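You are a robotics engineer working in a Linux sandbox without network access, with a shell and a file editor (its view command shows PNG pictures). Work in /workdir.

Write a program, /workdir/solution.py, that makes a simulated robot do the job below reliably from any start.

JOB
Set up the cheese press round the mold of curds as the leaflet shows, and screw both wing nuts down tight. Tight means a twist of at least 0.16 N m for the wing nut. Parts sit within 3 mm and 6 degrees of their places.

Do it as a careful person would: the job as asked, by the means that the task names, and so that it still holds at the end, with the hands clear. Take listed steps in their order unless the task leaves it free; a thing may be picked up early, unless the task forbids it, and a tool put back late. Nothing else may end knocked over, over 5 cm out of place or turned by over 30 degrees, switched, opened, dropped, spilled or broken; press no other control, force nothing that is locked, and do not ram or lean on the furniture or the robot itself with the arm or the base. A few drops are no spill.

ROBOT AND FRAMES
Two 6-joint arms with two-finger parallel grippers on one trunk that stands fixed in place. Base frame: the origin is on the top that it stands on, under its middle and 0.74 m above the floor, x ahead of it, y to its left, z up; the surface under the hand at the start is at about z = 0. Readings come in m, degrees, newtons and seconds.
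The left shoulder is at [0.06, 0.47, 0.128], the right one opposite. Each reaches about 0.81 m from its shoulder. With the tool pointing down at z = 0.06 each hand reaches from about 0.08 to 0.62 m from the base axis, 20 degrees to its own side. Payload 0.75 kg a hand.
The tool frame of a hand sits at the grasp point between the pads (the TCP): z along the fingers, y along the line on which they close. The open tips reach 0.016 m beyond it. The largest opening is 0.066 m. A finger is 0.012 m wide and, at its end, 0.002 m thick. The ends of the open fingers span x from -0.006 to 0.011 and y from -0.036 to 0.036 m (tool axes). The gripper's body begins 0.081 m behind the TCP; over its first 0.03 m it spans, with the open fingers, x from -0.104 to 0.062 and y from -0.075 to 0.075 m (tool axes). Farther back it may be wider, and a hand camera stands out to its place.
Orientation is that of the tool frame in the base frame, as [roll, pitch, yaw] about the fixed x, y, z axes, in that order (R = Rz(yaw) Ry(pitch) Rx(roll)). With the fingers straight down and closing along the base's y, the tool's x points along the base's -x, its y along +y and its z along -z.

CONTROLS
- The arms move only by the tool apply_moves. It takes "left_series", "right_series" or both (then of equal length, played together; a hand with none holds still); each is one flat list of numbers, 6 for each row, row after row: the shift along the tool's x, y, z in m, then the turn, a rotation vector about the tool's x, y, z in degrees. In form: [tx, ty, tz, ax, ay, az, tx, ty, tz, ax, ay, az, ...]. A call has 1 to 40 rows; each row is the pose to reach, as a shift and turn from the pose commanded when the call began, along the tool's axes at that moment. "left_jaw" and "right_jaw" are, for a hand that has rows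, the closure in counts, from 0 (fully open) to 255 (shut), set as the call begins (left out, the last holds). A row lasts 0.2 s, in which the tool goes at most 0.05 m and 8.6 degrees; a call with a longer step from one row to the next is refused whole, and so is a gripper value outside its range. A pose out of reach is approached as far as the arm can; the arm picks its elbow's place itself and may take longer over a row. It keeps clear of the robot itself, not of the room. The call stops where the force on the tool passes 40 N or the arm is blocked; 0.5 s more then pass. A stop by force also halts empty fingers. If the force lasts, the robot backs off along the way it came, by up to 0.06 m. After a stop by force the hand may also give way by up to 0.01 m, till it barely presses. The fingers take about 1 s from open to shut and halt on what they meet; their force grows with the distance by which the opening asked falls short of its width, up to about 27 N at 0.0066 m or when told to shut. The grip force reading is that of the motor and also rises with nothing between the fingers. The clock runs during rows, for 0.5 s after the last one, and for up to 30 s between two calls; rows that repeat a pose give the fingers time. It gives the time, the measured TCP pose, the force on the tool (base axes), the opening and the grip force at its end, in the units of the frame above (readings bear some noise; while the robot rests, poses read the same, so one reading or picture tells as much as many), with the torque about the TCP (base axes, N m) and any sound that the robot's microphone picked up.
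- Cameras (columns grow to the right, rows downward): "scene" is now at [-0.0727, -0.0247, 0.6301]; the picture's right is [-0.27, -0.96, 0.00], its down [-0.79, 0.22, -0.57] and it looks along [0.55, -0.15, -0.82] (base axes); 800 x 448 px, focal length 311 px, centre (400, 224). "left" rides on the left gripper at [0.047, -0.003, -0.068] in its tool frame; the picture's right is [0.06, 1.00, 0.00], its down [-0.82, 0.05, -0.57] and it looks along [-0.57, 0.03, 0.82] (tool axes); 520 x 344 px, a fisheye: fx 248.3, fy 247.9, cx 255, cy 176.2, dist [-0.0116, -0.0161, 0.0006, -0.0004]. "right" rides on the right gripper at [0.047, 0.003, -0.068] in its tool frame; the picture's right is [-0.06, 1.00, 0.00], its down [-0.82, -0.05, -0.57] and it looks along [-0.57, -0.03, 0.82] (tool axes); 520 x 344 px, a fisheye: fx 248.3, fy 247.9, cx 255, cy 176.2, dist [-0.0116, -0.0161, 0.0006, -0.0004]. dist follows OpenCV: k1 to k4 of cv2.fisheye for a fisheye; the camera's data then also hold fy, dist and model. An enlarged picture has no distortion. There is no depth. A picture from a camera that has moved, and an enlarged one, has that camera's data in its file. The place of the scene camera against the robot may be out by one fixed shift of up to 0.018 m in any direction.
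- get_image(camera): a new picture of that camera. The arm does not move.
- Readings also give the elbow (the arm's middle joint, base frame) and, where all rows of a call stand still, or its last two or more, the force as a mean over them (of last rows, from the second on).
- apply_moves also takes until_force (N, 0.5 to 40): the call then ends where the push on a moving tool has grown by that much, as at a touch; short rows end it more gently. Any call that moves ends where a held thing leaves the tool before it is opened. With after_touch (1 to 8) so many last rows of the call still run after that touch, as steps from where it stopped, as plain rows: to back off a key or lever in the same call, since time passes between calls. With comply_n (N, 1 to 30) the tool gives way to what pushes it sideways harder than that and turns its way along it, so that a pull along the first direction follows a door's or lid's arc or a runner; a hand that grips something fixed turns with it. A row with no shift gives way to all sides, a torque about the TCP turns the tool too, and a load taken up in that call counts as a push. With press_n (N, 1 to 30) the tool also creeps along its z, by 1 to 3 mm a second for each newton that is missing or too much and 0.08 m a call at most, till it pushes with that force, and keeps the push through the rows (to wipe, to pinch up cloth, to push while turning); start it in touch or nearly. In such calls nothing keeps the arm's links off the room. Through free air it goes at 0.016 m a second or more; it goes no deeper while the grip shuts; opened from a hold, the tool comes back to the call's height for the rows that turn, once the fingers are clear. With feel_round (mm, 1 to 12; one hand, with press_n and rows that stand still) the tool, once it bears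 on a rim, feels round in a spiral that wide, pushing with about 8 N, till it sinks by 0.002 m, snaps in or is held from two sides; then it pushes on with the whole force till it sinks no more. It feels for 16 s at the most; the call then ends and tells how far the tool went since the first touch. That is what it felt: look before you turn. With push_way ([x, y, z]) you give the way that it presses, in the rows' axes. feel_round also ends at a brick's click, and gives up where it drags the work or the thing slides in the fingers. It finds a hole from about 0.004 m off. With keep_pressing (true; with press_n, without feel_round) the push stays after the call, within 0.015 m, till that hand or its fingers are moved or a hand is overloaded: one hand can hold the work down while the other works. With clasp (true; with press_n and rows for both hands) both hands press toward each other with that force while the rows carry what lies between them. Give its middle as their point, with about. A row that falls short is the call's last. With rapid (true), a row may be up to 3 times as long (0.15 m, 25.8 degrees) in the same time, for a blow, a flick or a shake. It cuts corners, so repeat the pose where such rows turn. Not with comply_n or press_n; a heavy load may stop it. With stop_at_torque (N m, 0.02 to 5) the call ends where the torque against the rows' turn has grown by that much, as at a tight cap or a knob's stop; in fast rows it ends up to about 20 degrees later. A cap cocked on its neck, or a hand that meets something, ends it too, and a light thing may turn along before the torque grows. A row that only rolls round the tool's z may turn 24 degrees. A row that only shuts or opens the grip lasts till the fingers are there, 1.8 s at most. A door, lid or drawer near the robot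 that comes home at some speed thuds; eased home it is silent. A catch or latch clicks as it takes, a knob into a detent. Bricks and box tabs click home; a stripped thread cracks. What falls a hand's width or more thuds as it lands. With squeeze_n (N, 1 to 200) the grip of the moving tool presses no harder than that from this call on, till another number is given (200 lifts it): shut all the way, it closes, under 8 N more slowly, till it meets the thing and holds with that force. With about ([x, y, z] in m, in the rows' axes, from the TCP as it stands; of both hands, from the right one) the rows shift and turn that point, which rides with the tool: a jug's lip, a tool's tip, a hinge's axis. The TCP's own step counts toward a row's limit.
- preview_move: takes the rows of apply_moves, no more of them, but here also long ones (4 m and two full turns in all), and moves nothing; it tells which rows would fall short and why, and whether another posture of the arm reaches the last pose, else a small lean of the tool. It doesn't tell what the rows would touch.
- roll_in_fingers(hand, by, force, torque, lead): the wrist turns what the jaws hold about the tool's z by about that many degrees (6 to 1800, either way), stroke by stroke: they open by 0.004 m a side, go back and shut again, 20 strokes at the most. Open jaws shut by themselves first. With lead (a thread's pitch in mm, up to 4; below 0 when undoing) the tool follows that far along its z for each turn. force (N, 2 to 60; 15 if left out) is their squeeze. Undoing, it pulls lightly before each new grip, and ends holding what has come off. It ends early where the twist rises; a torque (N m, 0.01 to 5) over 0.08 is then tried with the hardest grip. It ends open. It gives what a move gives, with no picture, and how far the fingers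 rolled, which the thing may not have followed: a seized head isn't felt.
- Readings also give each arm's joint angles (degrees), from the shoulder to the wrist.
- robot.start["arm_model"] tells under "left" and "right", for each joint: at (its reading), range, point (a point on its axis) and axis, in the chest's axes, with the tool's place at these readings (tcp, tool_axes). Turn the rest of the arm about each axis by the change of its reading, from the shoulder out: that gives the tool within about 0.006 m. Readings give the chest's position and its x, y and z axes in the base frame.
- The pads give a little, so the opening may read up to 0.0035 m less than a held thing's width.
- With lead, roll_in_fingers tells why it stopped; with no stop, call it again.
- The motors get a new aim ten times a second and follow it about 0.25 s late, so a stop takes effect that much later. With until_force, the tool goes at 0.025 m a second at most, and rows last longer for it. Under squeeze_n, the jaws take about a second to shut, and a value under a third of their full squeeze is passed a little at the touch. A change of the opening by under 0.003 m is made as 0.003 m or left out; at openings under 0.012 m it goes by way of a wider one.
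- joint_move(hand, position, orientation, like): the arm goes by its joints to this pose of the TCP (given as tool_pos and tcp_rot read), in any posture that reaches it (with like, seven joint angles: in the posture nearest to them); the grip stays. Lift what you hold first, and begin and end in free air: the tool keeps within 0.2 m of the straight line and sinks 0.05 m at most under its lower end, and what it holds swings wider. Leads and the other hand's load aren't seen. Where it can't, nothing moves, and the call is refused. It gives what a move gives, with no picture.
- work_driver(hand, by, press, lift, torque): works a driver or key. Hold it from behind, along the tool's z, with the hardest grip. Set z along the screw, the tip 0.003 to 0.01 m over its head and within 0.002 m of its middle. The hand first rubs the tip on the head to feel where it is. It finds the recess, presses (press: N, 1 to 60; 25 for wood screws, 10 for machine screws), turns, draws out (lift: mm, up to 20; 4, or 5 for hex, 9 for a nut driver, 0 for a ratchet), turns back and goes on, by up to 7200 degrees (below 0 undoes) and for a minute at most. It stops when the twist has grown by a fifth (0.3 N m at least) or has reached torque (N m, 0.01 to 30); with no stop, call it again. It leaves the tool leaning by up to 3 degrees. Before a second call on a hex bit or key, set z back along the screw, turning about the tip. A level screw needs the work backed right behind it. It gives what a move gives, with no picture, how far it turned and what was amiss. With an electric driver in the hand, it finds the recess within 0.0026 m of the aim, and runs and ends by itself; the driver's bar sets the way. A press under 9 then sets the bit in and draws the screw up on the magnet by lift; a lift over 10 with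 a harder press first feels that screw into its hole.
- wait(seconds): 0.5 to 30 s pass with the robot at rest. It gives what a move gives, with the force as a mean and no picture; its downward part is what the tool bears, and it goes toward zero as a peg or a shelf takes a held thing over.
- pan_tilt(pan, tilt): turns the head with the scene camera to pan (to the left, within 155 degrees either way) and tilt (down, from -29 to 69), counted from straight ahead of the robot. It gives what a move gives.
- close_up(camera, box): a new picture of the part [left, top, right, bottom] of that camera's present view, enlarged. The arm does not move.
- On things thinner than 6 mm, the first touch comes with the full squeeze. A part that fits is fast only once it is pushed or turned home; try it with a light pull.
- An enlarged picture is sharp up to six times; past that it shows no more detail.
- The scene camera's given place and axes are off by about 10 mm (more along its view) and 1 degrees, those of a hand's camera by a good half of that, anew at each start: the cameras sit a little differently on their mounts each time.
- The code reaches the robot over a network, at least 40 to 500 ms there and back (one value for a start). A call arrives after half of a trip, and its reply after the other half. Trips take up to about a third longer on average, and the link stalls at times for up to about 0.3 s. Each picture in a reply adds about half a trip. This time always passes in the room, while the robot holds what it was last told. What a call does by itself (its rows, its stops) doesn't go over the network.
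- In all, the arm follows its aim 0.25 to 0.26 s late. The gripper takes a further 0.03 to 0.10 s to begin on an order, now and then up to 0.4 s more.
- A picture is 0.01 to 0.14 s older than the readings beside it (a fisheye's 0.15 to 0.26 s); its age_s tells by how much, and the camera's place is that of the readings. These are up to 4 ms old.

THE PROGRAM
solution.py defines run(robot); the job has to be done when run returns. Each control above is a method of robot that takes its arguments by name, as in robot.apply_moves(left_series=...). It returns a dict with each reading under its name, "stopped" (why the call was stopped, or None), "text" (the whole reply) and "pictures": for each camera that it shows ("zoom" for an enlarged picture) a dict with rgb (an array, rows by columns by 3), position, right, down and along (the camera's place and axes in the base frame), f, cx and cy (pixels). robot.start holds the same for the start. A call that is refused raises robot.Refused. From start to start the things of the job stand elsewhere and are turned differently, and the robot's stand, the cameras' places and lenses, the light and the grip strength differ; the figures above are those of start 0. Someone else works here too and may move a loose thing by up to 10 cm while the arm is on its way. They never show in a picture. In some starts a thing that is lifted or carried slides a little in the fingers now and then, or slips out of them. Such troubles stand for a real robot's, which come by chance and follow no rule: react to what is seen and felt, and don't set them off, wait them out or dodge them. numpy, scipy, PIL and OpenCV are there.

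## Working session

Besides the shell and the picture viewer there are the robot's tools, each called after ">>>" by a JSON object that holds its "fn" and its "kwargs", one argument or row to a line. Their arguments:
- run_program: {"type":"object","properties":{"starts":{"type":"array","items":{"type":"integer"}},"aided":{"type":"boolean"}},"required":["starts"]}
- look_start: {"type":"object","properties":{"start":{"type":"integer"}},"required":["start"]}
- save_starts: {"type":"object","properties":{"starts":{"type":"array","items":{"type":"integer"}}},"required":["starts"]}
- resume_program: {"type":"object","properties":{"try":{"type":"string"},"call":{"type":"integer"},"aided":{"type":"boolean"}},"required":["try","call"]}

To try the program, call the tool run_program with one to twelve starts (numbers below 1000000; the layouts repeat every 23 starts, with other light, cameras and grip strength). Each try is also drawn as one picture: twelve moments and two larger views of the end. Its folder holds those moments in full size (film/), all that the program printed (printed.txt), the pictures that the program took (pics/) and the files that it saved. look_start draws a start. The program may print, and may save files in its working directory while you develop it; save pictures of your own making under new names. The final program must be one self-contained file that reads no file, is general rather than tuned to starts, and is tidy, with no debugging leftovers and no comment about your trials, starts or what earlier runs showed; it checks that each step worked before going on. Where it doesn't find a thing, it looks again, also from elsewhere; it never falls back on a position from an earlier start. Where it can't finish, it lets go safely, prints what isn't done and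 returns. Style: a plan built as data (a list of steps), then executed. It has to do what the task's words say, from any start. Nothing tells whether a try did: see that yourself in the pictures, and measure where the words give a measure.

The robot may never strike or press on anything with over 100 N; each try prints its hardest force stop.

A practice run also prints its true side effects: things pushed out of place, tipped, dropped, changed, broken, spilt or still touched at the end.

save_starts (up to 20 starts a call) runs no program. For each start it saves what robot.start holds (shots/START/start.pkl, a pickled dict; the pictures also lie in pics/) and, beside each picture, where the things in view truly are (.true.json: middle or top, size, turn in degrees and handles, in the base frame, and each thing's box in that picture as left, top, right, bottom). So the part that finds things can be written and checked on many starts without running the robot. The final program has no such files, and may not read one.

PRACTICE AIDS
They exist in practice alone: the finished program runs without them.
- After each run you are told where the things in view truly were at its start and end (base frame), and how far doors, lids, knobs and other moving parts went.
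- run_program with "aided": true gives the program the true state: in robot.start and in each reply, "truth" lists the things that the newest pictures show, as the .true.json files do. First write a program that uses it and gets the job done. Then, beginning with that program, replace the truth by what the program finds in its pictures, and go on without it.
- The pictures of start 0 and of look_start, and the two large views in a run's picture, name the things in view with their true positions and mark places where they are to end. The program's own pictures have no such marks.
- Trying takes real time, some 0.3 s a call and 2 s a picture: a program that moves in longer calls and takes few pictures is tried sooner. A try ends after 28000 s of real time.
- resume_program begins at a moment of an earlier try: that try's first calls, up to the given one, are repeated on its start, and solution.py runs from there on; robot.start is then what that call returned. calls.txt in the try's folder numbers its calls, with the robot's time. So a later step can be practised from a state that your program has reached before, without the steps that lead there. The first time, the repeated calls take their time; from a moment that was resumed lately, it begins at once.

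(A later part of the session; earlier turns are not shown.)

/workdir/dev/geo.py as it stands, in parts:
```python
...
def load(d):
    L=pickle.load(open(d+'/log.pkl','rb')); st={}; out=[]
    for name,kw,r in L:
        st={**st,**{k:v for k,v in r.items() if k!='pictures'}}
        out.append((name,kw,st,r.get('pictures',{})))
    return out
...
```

```bash
cd /workdir; cat dev/geo.py dev/t3.py dev/t5.py dev/explib.py; ls shots/0 shots/0/pics; cat shots/0/pics/000_scene.true.json | head -c 3000
```

```text
import numpy as np, cv2, pickle
from scipy.spatial.transform import Rotation as Rot
from scipy.optimize import least_squares
class Cam:
    def __init__(s,pic=None):
        if pic is None: return
        s.rgb=pic['rgb']; s.p=np.array(pic['position'],float)
        R=np.array([pic['right'],pic['down'],pic['along']],float).T
        u,_,vt=np.linalg.svd(R); s.R=u@vt
        s.f=np.array([pic['f'],pic.get('fy',pic['f'])],float); s.c=np.array([pic['cx'],pic['cy']],float)-0.5
        s.k=np.array(pic['dist']) if pic.get('model')=='fisheye' else None
    def at(s,R,p):
        c=Cam(); c.__dict__.update(s.__dict__); c.R=R; c.p=p; return c
    def moved(s,x):
        return s.at(Rot.from_rotvec(x[3:6]).as_matrix()@s.R,s.p+x[:3])
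    def proj(s,P):
        q=(np.asarray(P)-s.p)@s.R
        if s.k is None: return q[...,:2]/np.maximum(q[...,2:],1e-4)*s.f+s.c
        r=np.hypot(q[...,0],q[...,1])+1e-12; t=np.arctan2(r,q[...,2]); t=np.minimum(t,1.5); t2=t*t; k=s.k
        d=t*(1+t2*(k[0]+t2*(k[1]+t2*(k[2]+t2*k[3]))))
        return q[...,:2]*(d/r)[...,None]*s.f+s.c
    def ray(s,uv):
        m=(np.asarray(uv,float)-s.c)/s.f
        if s.k is None: q=np.concatenate([m,np.ones_like(m[...,:1])],-1)
        else:
            d=np.hypot(m[...,0],m[...,1])+1e-12; t=d.copy(); k=s.k
            for _ in range(8):
                t2=t*t; t=d/(1+t2*(k[0]+t2*(k[1]+t2*(k[2]+t2*k[3]))))
            q=np.concatenate([m*(np.sin(t)/d)[...,None],np.cos(t)[...,None]],-1)
        q=q@s.R.T; return q/np.linalg.norm(q,axis=-1,keepdims=True)
    def hit(s,uv,z):
        r=s.ray(uv); return s.p+r*((z-s.p[2])/r[...,2])[...,None]
def load(d):
    L=pickle.load(open(d+'/log.pkl','rb')); st={}; out=[]
    for name,kw,r in L:
        st={**st,**{k:v for k,v in r.items() if k!='pictures'}}
        out.append((name,kw,st,r.get('pictures',{})))
    return out
def rpy(r): return Rot.from_euler('xyz', r, degrees=True).as_matrix()
def samp(img,uv):
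    sh=uv.shape[:-1]; m=uv.reshape(-1,2).astype(np.float32); n=len(m); W=1000
    m=np.concatenate([m,np.zeros((-n%W,2),np.float32)]).reshape(-1,W,2)
    o=cv2.remap(img,m,None,cv2.INTER_LINEAR,borderMode=cv2.BORDER_REPLICATE)
    return o.reshape((-1,)+img.shape[2:])[:n].reshape(sh+img.shape[2:])
def seg(a,b,n,m=0.05):
    a=np.array(a,float);b=np.array(b,float);t=np.linspace(m,1-m,n)[:,None]
    return a+(b-a)*t, np.tile((b-a)/np.linalg.norm(b-a),(n,1))
def edges(cam,img,P,T,R):
    uv=cam.proj(P); t=cam.proj(P+T*1e-4)-uv; t/=np.linalg.norm(t,axis=1,keepdims=True)+1e-12
    n=np.c_[-t[:,1],t[:,0]]; s=np.arange(-R-1,R+1.01,0.5)
    g=uv[:,None,None]+n[:,None,None]*s[None,:,None,None]+t[:,None,None]*np.array([-2,-1,0,1,2])[None,None,:,None]
    pr=samp(img,g).mean(2); d=np.linalg.norm(pr[:,2:]-pr[:,:-2],axis=-1); s=s[1:-1]
    w=d*np.exp(-0.5*(s/R)**2); k=np.clip(w.argmax(1),1,len(s)-2); i=np.arange(len(P))
    a,b,c=d[i,k-1],d[i,k],d[i,k+1]; off=s[k]+0.5*np.clip(0.5*(a-c)/np.minimum(a-2*b+c,-1e-6),-1,1)
    ok=(b>4)&(uv[:,0]>R)&(uv[:,1]>R)&(uv[:,0]<img.shape[1]-R)&(uv[:,1]<img.shape[0]-R)
    return uv+n*off[:,None],n,ok
def lab(rgb): return cv2.GaussianBlur(cv2.cvtColor(rgb.astype(np.float32)/255,cv2.COLOR_RGB2Lab)*np.float32([1.5,2.5,2.5]),(0,0),0.6)
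def base_model(cp,cx,cy,g):
    h,top,rr,sp=g
    E=[seg((cx+.08,cy-.11,h),(cx+.08,cy+.11,h),20),seg((cx-.08,cy-.125,h),(cx-.08,cy+.125,h),20),seg((cx-.08,cy-.125,0),(cx-.08,cy+.125,0),20)]
    for s in(-1,1):
        E.append(seg((cx-.08,cy+s*.125,h),(cx+.03,cy+s*.125,h),15))
        a=np.array([cx,cy+s*sp,0]); v=a-cp; v[2]=0; v/=np.linalg.norm(v); u=np.array([-v[1],v[0],0])
        for q in(-1,1): E.append(seg(a+q*u*rr+[0,0,0.05],a+q*u*rr+[0,0,0.185],20))
        an=np.linspace(-0.7,0.7,7)[:,None]
        E.append((a+[0,0,top]+0.003*(v*np.cos(an)+u*np.sin(an)),u*np.cos(an)-v*np.sin(an)))
    return np.concatenate([e[0] for e in E]),np.concatenate([e[1] for e in E])
def calib_scene(Z,cx,cy,free=False,x=None):
    g0=np.array([0.03,0.191,0.004,0.1]); x=np.zeros(10) if x is None else x
    I=[lab(z.rgb) for z in Z]
    for R in(16,10,6,4,2,2,2):
        P,T=base_model(Z[0].p+x[:3],cx,cy,g0+x[6:]); ob=[edges(z.moved(x),im,P,T,R*z.f[0]/1000) for z,im in zip(Z,I)]
        def f(x):
            P,T=base_model(Z[0].p+x[:3],cx,cy,g0+x[6:])
            return np.concatenate([((z.moved(x).proj(P)-o[0])*o[1]).sum(1)[o[2]] for z,o in zip(Z,ob)]+[x[:3]/0.03,x[3:6]/0.05,x[6:]/(np.array([.003,.0005,.003,.003]) if free else 1e-6)])
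        r=least_squares(f,x,loss='cauchy',f_scale=max(0.5,R/5),x_scale=1e-3); x=r.x
    return x,np.median(abs(r.fun))
import sys; sys.path.insert(0,'dev')
from geo import *
from PIL import Image
np.set_printoptions(precision=4,suppress=True,linewidth=150)
d,cy=sys.argv[1],float(sys.argv[2])
L=load(d)
Z=[Cam(p['zoom']) for n,k,s,p in L if 'zoom' in p]
x,e=calib_scene(Z[:1],0.305,cy)
Z=[z.moved(x) for z in Z]
def gray(c): return cv2.cvtColor(c.rgb,cv2.COLOR_RGB2GRAY).astype(np.float32)
# leaflet plane
tilt=np.arcsin(0.262/0.31); e1=np.array([0,1.,0]); 
best=None
leaf0=np.array([0.553,cy,0.003]); e2=np.array([np.cos(tilt),0,np.sin(tilt)])
LM=[]
for xx in np.arange(-0.06,0.061,0.02):
    for yy in np.arange(-0.105,0.106,0.021): LM.append((np.array([0.305+xx,cy+yy,0.03]),np.array([1.,0,0]),e1,0,0))
for a in np.arange(0.03,0.29,0.03):
    for yy in np.arange(-0.18,0.181,0.03): LM.append((leaf0+e2*a+e1*yy,e2,e1,3,1))
for xx in np.arange(0.1,0.55,0.04):
    for yy in np.arange(-0.4,0.41,0.04):
        if abs(xx-0.305)<0.11 and abs(yy)<0.15: continue
        LM.append((np.array([xx,cy+yy,0.005]),np.array([1.,0,0]),e1,0 if (abs(yy)<0.22 and xx>0.19) else (6 if xx<0.19 and abs(yy)<0.25 else (4 if yy<0 else 5)),2))
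G=[cv2.GaussianBlur(gray(z),(0,0),1.0) for z in Z]
def match(cam,g,lm,R,h=8):
    P,a,b,k,_=lm
    uv=cam.proj(P)
    if not(10<uv[0]<510 and 8<uv[1]<336): return None
    u=Z[k].proj(P)
    if not(15<u[0]<785 and 15<u[1]<433): return None
    J=np.c_[cam.proj(P+a*1e-3)-uv,cam.proj(P+b*1e-3)-uv]/1e-3
    sv=np.linalg.svd(J)[1]
    if sv[0]/sv[1]>2.5: return None
    gx,gy=np.meshgrid(np.arange(-h,h+1),np.arange(-h,h+1)); q=np.stack([gx,gy],-1)+np.round(uv)
    r=cam.ray(q); n=np.cross(a,b); X=cam.p+r*(((P-cam.p)@n)/(r@n))[...,None]
    t=samp(G[k],Z[k].proj(X))
    if t.std()<3: return None
    ev=np.linalg.eigvalsh(np.cov(np.array(np.gradient(t)).reshape(2,-1)))
    if ev[0]<0.12*ev[1] or ev[0]<0.8: return None
    u0,v0=np.round(uv).astype(int)+60
    w=g[v0-h-R:v0+h+R+1,u0-h-R:u0+h+R+1]
    m=cv2.matchTemplate(w,t,cv2.TM_CCOEFF_NORMED); j,i=np.unravel_index(m.argmax(),m.shape)
    if m[j,i]<0.75 or i in(0,2*R) or j in(0,2*R): return None
    f=lambda a,b,c:0.5*(a-c)/(a-2*b+c-1e-9)
    return uv+[i-R+f(*m[j,i-1:i+2]),j-R+f(*m[j-1:j+2,i])]
out=[]
for n,k,s,p in L[1:]:
    for hand in('right','left'):
        if n=='get_image' and hand in p:
            c0=Cam(p[hand]); g=cv2.copyMakeBorder(gray(c0),60,60,60,60,cv2.BORDER_REPLICATE); y=np.zeros(6)
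            for R,h in((35,12),(8,10),(4,8),(3,8)):
                c=c0.moved(y); ob=[(i,match(c,g,lm,R,h)) for i,lm in enumerate(LM)]; ob=[o for o in ob if o[1] is not None]
                if len(ob)<6: break
                P=np.array([LM[i][0] for i,_ in ob]); U=np.array([u for _,u in ob])
                if R>20:
                    D=U-c.proj(P); cnt=(np.linalg.norm(D[:,None]-D[None],axis=-1)<5); kk=cnt[cnt.sum(1).argmax()]; P=P[kk];U=U[kk]
                r=least_squares(lambda y:np.r_[(c0.moved(y).proj(P)-U).ravel(),y[:3]/0.01,y[3:]/0.1],y,loss='cauchy',f_scale=1.0,x_scale=1e-3); y=r.x
            print(hand,len(ob),np.round(np.median(abs(r.fun)),2),np.round(y[:3]*1e3,1),np.round(np.degrees(y[3:]),2),s[hand+'_joint angles'])
            c=c0.moved(y)
            out.append(dict(hand=hand,cam=c,cam0=c0,ob=ob,st=s))
pickle.dump((out,LM,Z,L[0][2]),open(d+'/reg.pkl','wb'))
import sys; sys.path.insert(0,'dev')
from geo import *
np.set_printoptions(precision=2,suppress=True,linewidth=170)
J=[0,1,3,4,5,6]
def fk(m,q):
    R=np.eye(3);t=np.array([0,0,0.128]);ax=[];pt=[]
    for j,a in zip(J,q):
        w=np.array(m['axis'][j]);w/=np.linalg.norm(w);p=np.array(m['point'][j])
        ax.append(R@w);pt.append(R@p+t)
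        Q=cv2.Rodrigues(w*(a-np.radians(m['at'][j])))[0]
        t=t+R@(p-Q@p);R=R@Q
    return R,t,np.array(ax),np.array(pt)
d=sys.argv[1]
out,LM,Z,st0=pickle.load(open(d+'/reg.pkl','rb'))
O=[o for o in out if len(o['ob'])>35]
prev={}
for o in O:
    hand=o['hand'];m=st0['arm_model'][hand]
    q=np.radians(o['st'][hand+'_joint angles'])[J];o['q']=q
    R,t,ax,pt=fk(m,q);o['R']=R;o['t']=t
    tcp=R@m['tcp']+t
    coms=[(pt[1]+pt[2])/2,(pt[2]+pt[4])/2,pt[4]+(tcp-pt[4])*0.45]; ms=[0.8,0.8,0.9]
    tau=np.zeros(6)
    for j in range(6):
        for k,(c,mm) in enumerate(zip(coms,ms)):
            if j<=[1,3,5][k]: tau[j]+=ax[j]@np.cross(c-pt[j],[0,0,-9.81*mm])
    o['tau']=tau
    o['dir']=np.sign(q-prev.get(hand,q)); prev[hand]=q
cnt=np.zeros(len(LM),int)
for o in O:
    for i,_ in o['ob']: cnt[i]+=1
ids=np.nonzero(cnt>=4)[0]; mp={i:k for k,i in enumerate(ids)}
for o in O:
    o['I']=np.array([mp[i] for i,_ in o['ob'] if i in mp]);o['U']=np.array([u for i,u in o['ob'] if i in mp])
P0=np.array([LM[i][0] for i in ids]); kind=np.array([LM[i][4] for i in ids]); zi=np.array([LM[i][3] for i in ids])
def cam(o,x):
    m=st0['arm_model'][o['hand']]
    dq=x[:6]+x[12:18]*o['tau']+x[18:24]*o['dir']+x[24:30]*np.tanh(o['tau']/0.05)+x[30:36]*(o['q']-np.radians([50,10,70,0,110,20]))
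    R,t,_,_=fk(m,o['q']+dq); D=R@o['R'].T; c=o['cam0']
    Rc=D@c.R; pc=D@(c.p-o['t'])+t
    pc=pc+Rc@x[6:9]; Rc=Rc@cv2.Rodrigues(x[9:12])[0]
    c=c.at(Rc,pc); c.f=c.f*(1+x[36]); c.c=c.c+x[37:39]*100
    return c
def solve(act,free):
    sg1=np.r_[[0.05]*6,[0.005]*3,[0.012]*3,[0.01]*6,[0.01]*6,[0.01]*6,[0.02]*6,0.02,.02,.02,1,1,1]
    for a in range(7):
        if a not in act: sg1[6*a:6*a+6]=1e-7
    sg=np.r_[sg1,sg1,[0.015]*3,[0.03]*3,np.tile([free]*3+[free*3]*3,len(O))]; n=len(sg); x=np.zeros(n); P=P0.copy()
    views=[]
    for k,o in enumerate(O):
        b=0 if o['hand']=='right' else 42; idx=np.r_[b:b+39,90+6*k:96+6*k]
        def mk(y,o=o):
            c=cam(o,y[:39]); piv=c.p+c.R@[0,0,0.1]; Q=cv2.Rodrigues(y[42:45])[0]
            return c.at(Q@c.R,Q@(c.p-piv)+piv+y[39:42])
        views.append((idx,mk,o['I'],o['U'],0.3))
    for k in set(zi):
        I=np.nonzero(zi==k)[0]; views.append((np.r_[84:90],lambda y,k=k:Z[k].moved(y),I,Z[k].proj(P0[I]),0.5))
    N=n+3*len(P)
    for it in range(10):
        H=np.zeros((N,N));g=np.zeros(N);res=[]
        for idx,mk,I,U,s in views:
            c=mk(x[idx]);u=c.proj(P[I]);r=(u-U)/s;w=1/np.sqrt(1+(r**2).sum(1)/(4 if it>2 else 100));res.append(np.linalg.norm(u-U,axis=1))
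            A=np.zeros((len(I),2,len(idx)+3*len(I)))
            for a in range(len(idx)):
                if sg[idx[a]]>1e-6:
                    y=x[idx].copy();y[a]+=1e-6;A[:,:,a]=(mk(y).proj(P[I])-u)/1e-6/s
            for a in range(3): A[np.arange(len(I)),:,len(idx)+3*np.arange(len(I))+a]=(c.proj(P[I]+np.eye(3)[a]*1e-6)-u)/1e-6/s
            A=(A*w[:,None,None]).reshape(2*len(I),-1);ii=np.r_[idx,(n+3*I[:,None]+np.arange(3)).ravel()]
            H[np.ix_(ii,ii)]+=A.T@A;g[ii]+=A.T@(r*w[:,None]).ravel()
        pr=np.r_[sg,[0.03]*(3*len(P))];H[np.arange(N),np.arange(N)]+=1/pr**2;g+=np.r_[x,(P-P0).ravel()]/pr**2
        dx=-np.linalg.solve(H,g);x+=dx[:n];P+=dx[n:].reshape(-1,3)
    print('act',act,'free',free,'med px',np.median(np.concatenate(res[:len(O)])).round(3))
    for b in(0,42):
        y=x[b:b+42];print('   dq',np.degrees(y[:6]),'cam',y[6:9]*1e3,np.degrees(y[9:12]),[np.degrees(y[6*a:6*a+6]) for a in act if 1<a<6],y[36:39]*100)
    e=x[90:].reshape(-1,6);print('   scene',x[84:87]*1e3,np.degrees(x[87:90]),'per view',e[:,:3].std(0)*1e3,np.degrees(e[:,3:].std(0)))
    for k in(0,1):
        M=P[kind==k];c=M.mean(0);v=np.linalg.svd(M-c)[2][2];print('   plane',k,'mean',c*1e3,'shift',(c-P0[kind==k].mean(0))*1e3,'n(deg)',np.degrees(v),'rms',np.median(abs((M-c)@v))*1e3)
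    return x,P
solve([0,1],1e-7);solve([0,1,6],1e-7);solve([0,1,2,6],1e-7);solve([0,1,2,6],0.001);x,P=solve([0,1,2,3,4,5,6],0.001)
import numpy as np, pickle, time
from scipy.spatial.transform import Rotation as Rot
LOG=[]
def rpy(r): return Rot.from_euler('xyz', r, degrees=True).as_matrix()
def down(yaw=0., pitch=0., roll=0.):
    return Rot.from_euler('z',yaw,degrees=True).as_matrix() @ np.diag([-1.,1,-1]) @ Rot.from_euler('y',pitch,degrees=True).as_matrix()@ Rot.from_euler('x',roll,degrees=True).as_matrix()
class X:
    def __init__(s, robot):
        s.robot=robot; s.r=dict(robot.start); LOG.append(('start',{},robot.start))
    def call(s,name,**kw):
        t=time.time()
        r=getattr(s.robot,name)(**kw)
        LOG.append((name,kw,r))
        s.r.update({k:v for k,v in r.items() if k!='pictures'})
        return r
    def pose(s,h): return np.array(s.r[h+'_tool_pos']), rpy(s.r[h+'_tcp_rot'])
    def delta(s,h,dp,dR,n=None,step=0.04,hold=0,**kw):
        p,R=s.pose(h)
        t=R.T@np.array(dp); rv=Rot.from_matrix(R.T@dR@R).as_rotvec(degrees=True)
        n=n or int(max(1,np.ceil(np.linalg.norm(t)/step),np.ceil(np.linalg.norm(rv)/8)))
        rows=[np.r_[t,rv]*(i+1)/n for i in range(n)]+[np.r_[t,rv]]*hold
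        return s.call('apply_moves',**{h+'_series':[float(v) for v in np.concatenate(rows)]},**kw)
    def goto(s,h,p,R,it=2,pr=True,**kw):
        for i in range(it):
            p0,R0=s.pose(h)
            r=s.delta(h,np.array(p)-p0,R@R0.T,**kw)
            p1,R1=s.pose(h)
            if pr: print(h,'err',np.round((p1-p)*1e3,1),np.round(Rot.from_matrix(R1@R.T).as_rotvec(degrees=True),1),r['stopped'],s.r[h+'_ft_force'],s.r[h+'_ft_torque'],s.r['clock'])
        return r
    def save(s):
        def strip(r):
            r=dict(r)
            return r
        pickle.dump([(a,b,strip(c)) for a,b,c in LOG],open('log.pkl','wb'))
import cv2
JI=[0,1,3,4,5,6]
def fk(m,q):
    R=np.eye(3);t=np.array([0,0,0.128]);ax=[];pt=[]
    for j,a in zip(JI,q):
        w=np.array(m['axis'][j]);w/=np.linalg.norm(w);p=np.array(m['point'][j])
        ax.append(R@w);pt.append(R@p+t)
        Q=cv2.Rodrigues(w*(a-np.radians(m['at'][j])))[0]
        t=t+R@(p-Q@p);R=R@Q
    ax=np.array(ax);pt=np.array(pt);p=R@m['tcp']+t
    A=np.array(m['tool_axes']).T;u,_,v=np.linalg.svd(A)
    return R@u@v,p,np.r_[np.cross(ax,p-pt).T,ax.T]
def qfine(x,h):
    m=x.robot.start['arm_model'][h]
    q=np.radians(x.r[h+'_joint angles'])[JI];R,p,Jm=fk(m,q);pm,Rm=x.pose(h)
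    e=np.r_[pm-p,Rot.from_matrix(Rm@R.T).as_rotvec()];W=np.r_[[1/1e-4]*3,[1/1e-3]*3]
    return q+np.linalg.lstsq(np.r_[Jm*W[:,None],np.eye(6)/5e-4],np.r_[e*W,np.zeros(6)],rcond=None)[0]
def jrows(x,h,qa,qs,**kw):
    m=x.robot.start['arm_model'][h];R0,p0,_=fk(m,qa);rows=[]
    for q in qs:
        R,p,_=fk(m,q);rows+=list(R0.T@(p-p0))+list(Rot.from_matrix(R0.T@R).as_rotvec(degrees=True))
    return x.call('apply_moves',**{h+'_series':[float(v) for v in rows]},**kw)
shots/0:
pics
start.pkl

shots/0/pics:
000_left.json
000_left.png
000_left.true.json
000_right.json
000_right.png
000_right.true.json
000_scene.json
000_scene.png
000_scene.true.json
{"time_s": 0.0, "things": [{"name": "drip pan", "centre": [0.174, 0.251, 0.02], "size": [0.14, 0.14, 0.022], "yaw": -39.0, "tilt": 7, "foot_top_z": [-0.004, 0.043], "box": [178, 302, 263, 382]}, {"name": "cheese mold", "centre": [0.464, 0.299, 0.053], "size": [0.1, 0.1, 0.085], "yaw": -140.0, "tilt": 0, "foot_top_z": [0.01, 0.095], "box": [161, 187, 228, 244]}, {"name": "follower disc", "centre": [0.444, -0.352, 0.026], "size": [0.092, 0.092, 0.032], "yaw": -7.0, "tilt": 0, "foot_top_z": [0.01, 0.042], "box": [446, 161, 481, 189]}, {"name": "pusher block", "centre": [0.336, -0.332, 0.035], "size": [0.042, 0.042, 0.05], "yaw": 160.0, "tilt": 0, "foot_top_z": [0.01, 0.06], "box": [464, 189, 486, 215]}, {"name": "cross bar", "centre": [0.433, -0.45, 0.02], "size": [0.24, 0.036, 0.02], "yaw": -177.0, "tilt": 0, "foot_top_z": [0.01, 0.03], "box": [472, 137, 531, 206]}, {"name": "thrust collar", "centre": [0.19, -0.469, 0.011], "size": [0.022, 0.021, 0.014], "yaw": 99.0, "tilt": 29, "foot_top_z": [0.0, 0.023], "box": [548, 238, 560, 248]}, {"name": "thrust collar", "centre": [0.292, -0.275, 0.017], "size": [0.022, 0.021, 0.014], "yaw":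 -153.0, "tilt": 0, "foot_top_z": [0.01, 0.024], "box": [453, 221, 464, 231]}, {"name": "wing nut", "centre": [0.168, -0.239, 0.009], "size": [0.042, 0.018, 0.023], "yaw": -91.0, "tilt": 90, "foot_top_z": [0.0, 0.018], "box": [455, 271, 475, 285]}, {"name": "wing nut", "centre": [0.191, -0.34, 0.009], "size": [0.042, 0.018, 0.023], "yaw": 61.0, "tilt": 88, "foot_top_z": [-0.007, 0.025], "box": [494, 250, 511, 264]}, {"name": "blue cutting board", "centre": [0.349, 0.299, 0.005], "size": [0.28, 0.33, 0.01], "yaw": -87.0, "tilt": 0, "foot_top_z": [0.0, 0.01], "box": [122, 198, 279, 369]}, {"name": "blue peg board", "centre": [0.363, -0.337, 0.009], "size": [0.28, 0.33, 0.018], "yaw": -88.0, "tilt": 0, "foot_top_z": [0.0, 0.018], "box": [399, 150, 553, 272]}]}
```

View /workdir/start0/pics/000_scene.png

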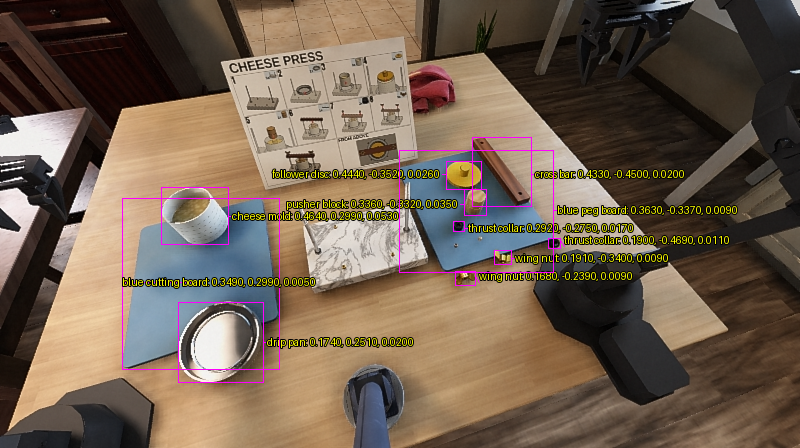

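```bash
cd /workdir; ls runs/005_start4 runs/005_start4/pics | head -60; python3 -c "
import pickle
L=pickle.load(open('runs/006_start0/log.pkl','rb'))
print(L[0][2].keys()); print({k:v for k,v in L[0][2]['pictures']['right'].items() if k!='rgb'})
print(L[3][2]['text']); print({k:v for k,v in L[-1][2]['pictures']['zoom'].items()})
print(L[0][2]['arm_model']['right'])
"; cat dev/mont.py
```

```text
runs/005_start4:
calls.txt
film
film.png
log.pkl
pics
printed.txt
solution.py
stair.pkl

runs/005_start4/pics:
000_left.json
000_left.png
000_right.json
000_right.png
000_scene.json
000_scene.png
233_scene.json
233_scene.png
234_zoom.json
234_zoom.png
235_scene.json
235_scene.png
236_zoom.json
236_zoom.png
237_right.json
237_right.png
238_zoom.json
238_zoom.png
242_scene.json
242_scene.png
243_zoom.json
243_zoom.png
244_scene.json
244_scene.png
245_zoom.json
245_zoom.png
246_right.json
246_right.png
247_zoom.json
247_zoom.png
251_scene.json
251_scene.png
252_zoom.json
252_zoom.png
253_scene.json
253_scene.png
254_zoom.json
254_zoom.png
255_right.json
255_right.png
256_zoom.json
256_zoom.png
260_scene.json
260_scene.png
261_zoom.json
261_zoom.png
262_scene.json
262_scene.png
263_zoom.json
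dict_keys(['stopped', 'text', 'clock', 'left_tool_pos', 'left_tcp_rot', 'left_ft_force', 'left_ft_torque', 'left_finger_gap', 'left_gripper_force', 'left_joint angles', 'left_elbow', 'right_tool_pos', 'right_tcp_rot', 'right_ft_force', 'right_ft_torque', 'right_finger_gap', 'right_gripper_force', 'right_joint angles', 'right_elbow', 'chest position', 'chest axes', 'head pan, tilt', 'truth', 'pictures', 'arm_model'])
{'position': array([ 0.267 , -0.4841,  0.4168]), 'right': array([ 0.0594,  0.9983, -0.0013]), 'down': array([ 0.8234, -0.0482,  0.5654]), 'along': array([ 0.5643, -0.0347, -0.8249]), 'f': 248.3, 'cx': 255.0, 'cy': 176.2, 'fy': 247.9, 'dist': array([-0.0116, -0.0161,  0.0006, -0.0004]), 'model': 'fisheye', 'age_s': 0.195}
clock: 6.5
left_tool_pos: [0.3953, 0.4697, 0.2029]
left_tcp_rot: [179.8, -0.7, -179.9]
left_ft_force: [0.9, -0.8, 1.9]
left_ft_torque: [-0.08, 0.12, 0.0]
left_finger_gap: 0.066
left_gripper_force: 0.1
left_joint angles: [0.1, -3.8, 0.0, 99.3, -0.2, 85.3, 0.2]
left_elbow: [0.0988, 0.47, 0.4309]
right_tool_pos: [0.3051, -0.1308, 0.2285]
right_tcp_rot: [-179.7, -0.4, -150.1]
right_ft_force: [-3.7, -5.0, -2.3]
right_ft_torque: [0.05, -0.12, -0.02]
right_finger_gap: 0.066
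right_gripper_force: 0.0
right_joint angles: [54.2, 12.0, 0.0, 74.3, -0.1, 94.2, 24.2]
right_elbow: [0.131, -0.372, 0.4092]
right joints allow a turn about the tool's z of: [150.0, -190.0]
chest position: [0.0001, 0.0001, 0.128]
chest axes: [[1.0, 0.0, 0.0], [0.0, 1.0, 0.0], [0.0, 0.0, 1.0]]
head pan, tilt: [-15.8, 55.2]
{'position': array([ 0.1967, -0.0215,  0.2688]), 'right': array([-0.4471,  0.8945, -0.003 ]), 'down': array([0.7305, 0.3671, 0.5758]), 'along': array([ 0.5161,  0.2553, -0.8176]), 'f': 423.6, 'cx': 829.3, 'cy': 348.1, 'age_s': 0.204, 'rgb': None}
{'at': [-3.78, -14.93, 0.0, 82.56, -0.06, 113.11, -3.78], 'range': [[-175.0, 175.0], [-104.0, 70.0], [0.0, 0.0], [2.0, 178.0], [-175.0, 175.0], [-105.0, 126.0], [-175.0, 175.0]], 'point': [[0.06, -0.47, -0.048], [0.06, -0.47, 0.0], [0.06, -0.47, 0.0], [0.0403, -0.4687, 0.3053], [0.2249, -0.4809, 0.3813], [0.3172, -0.487, 0.4194], [0.3158, -0.487, 0.3147]], 'axis': [[0.0, 0.0, 1.0], [0.0659, 0.9978, 0.0], [0.0, 0.0, 0.0], [0.0659, 0.9978, 0.0], [0.9228, -0.0609, 0.3805], [0.0663, 0.9978, -0.001], [-0.0132, -0.0001, -0.9999]], 'slides': [False, False, False, False, False, False, False], 'tcp': [0.3146, -0.487, 0.2197], 'tool_axes': [[-0.9999, 0.0011, 0.0124], [0.0011, 1.0, -0.0001], [-0.0124, -0.0001, -0.9999]]}
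import sys
from PIL import Image, ImageDraw
def mont(files,out,cols=3,w=520,labels=None):
    ims=[Image.open(f).convert('RGB') if isinstance(f,str) else Image.fromarray(f) for f in files]
    ims=[i.resize((w,int(i.height*w/i.width)),Image.LANCZOS) if i.width!=w else i for i in ims]
    rows=[ims[i:i+cols] for i in range(0,len(ims),cols)]
    H=sum(max(i.height for i in r) for r in rows)
    M=Image.new('RGB',(w*min(cols,len(ims)),H)); y=0;k=0
    d=ImageDraw.Draw(M)
    for r in rows:
        for j,i in enumerate(r):
            M.paste(i,(j*w,y))
            lab=labels[k] if labels else (files[k].split('/')[-1][:-4] if isinstance(files[k],str) else str(k))
            d.rectangle((j*w,y,j*w+6*len(lab)+4,y+12),fill=(0,0,0)); d.text((j*w+2,y),lab,fill=(255,255,0)); k+=1
        y+=max(i.height for i in r)
    M.save(out)
if __name__=='__main__':
    mont(sys.argv[4:],sys.argv[1],int(sys.argv[2]),int(sys.argv[3]))
```

```bash
cd /workdir; python3 dev/mont.py pics/m.png 3 600 runs/005_start4/pics/{234,236,243,245,252,254}_zoom.png runs/005_start4/pics/{237,246,255}_right.png; cat runs/005_start4/pics/238_zoom.json
```

```text
{"position": [0.226, -0.1986, 0.3013], "right": [0.0481, 0.9985, 0.0257], "down": [0.499, -0.0464, 0.8654], "along": [0.8653, -0.0288, -0.5005], "f": 490.7, "cx": 245.9, "cy": 221.8, "age_s": 0.223}
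```

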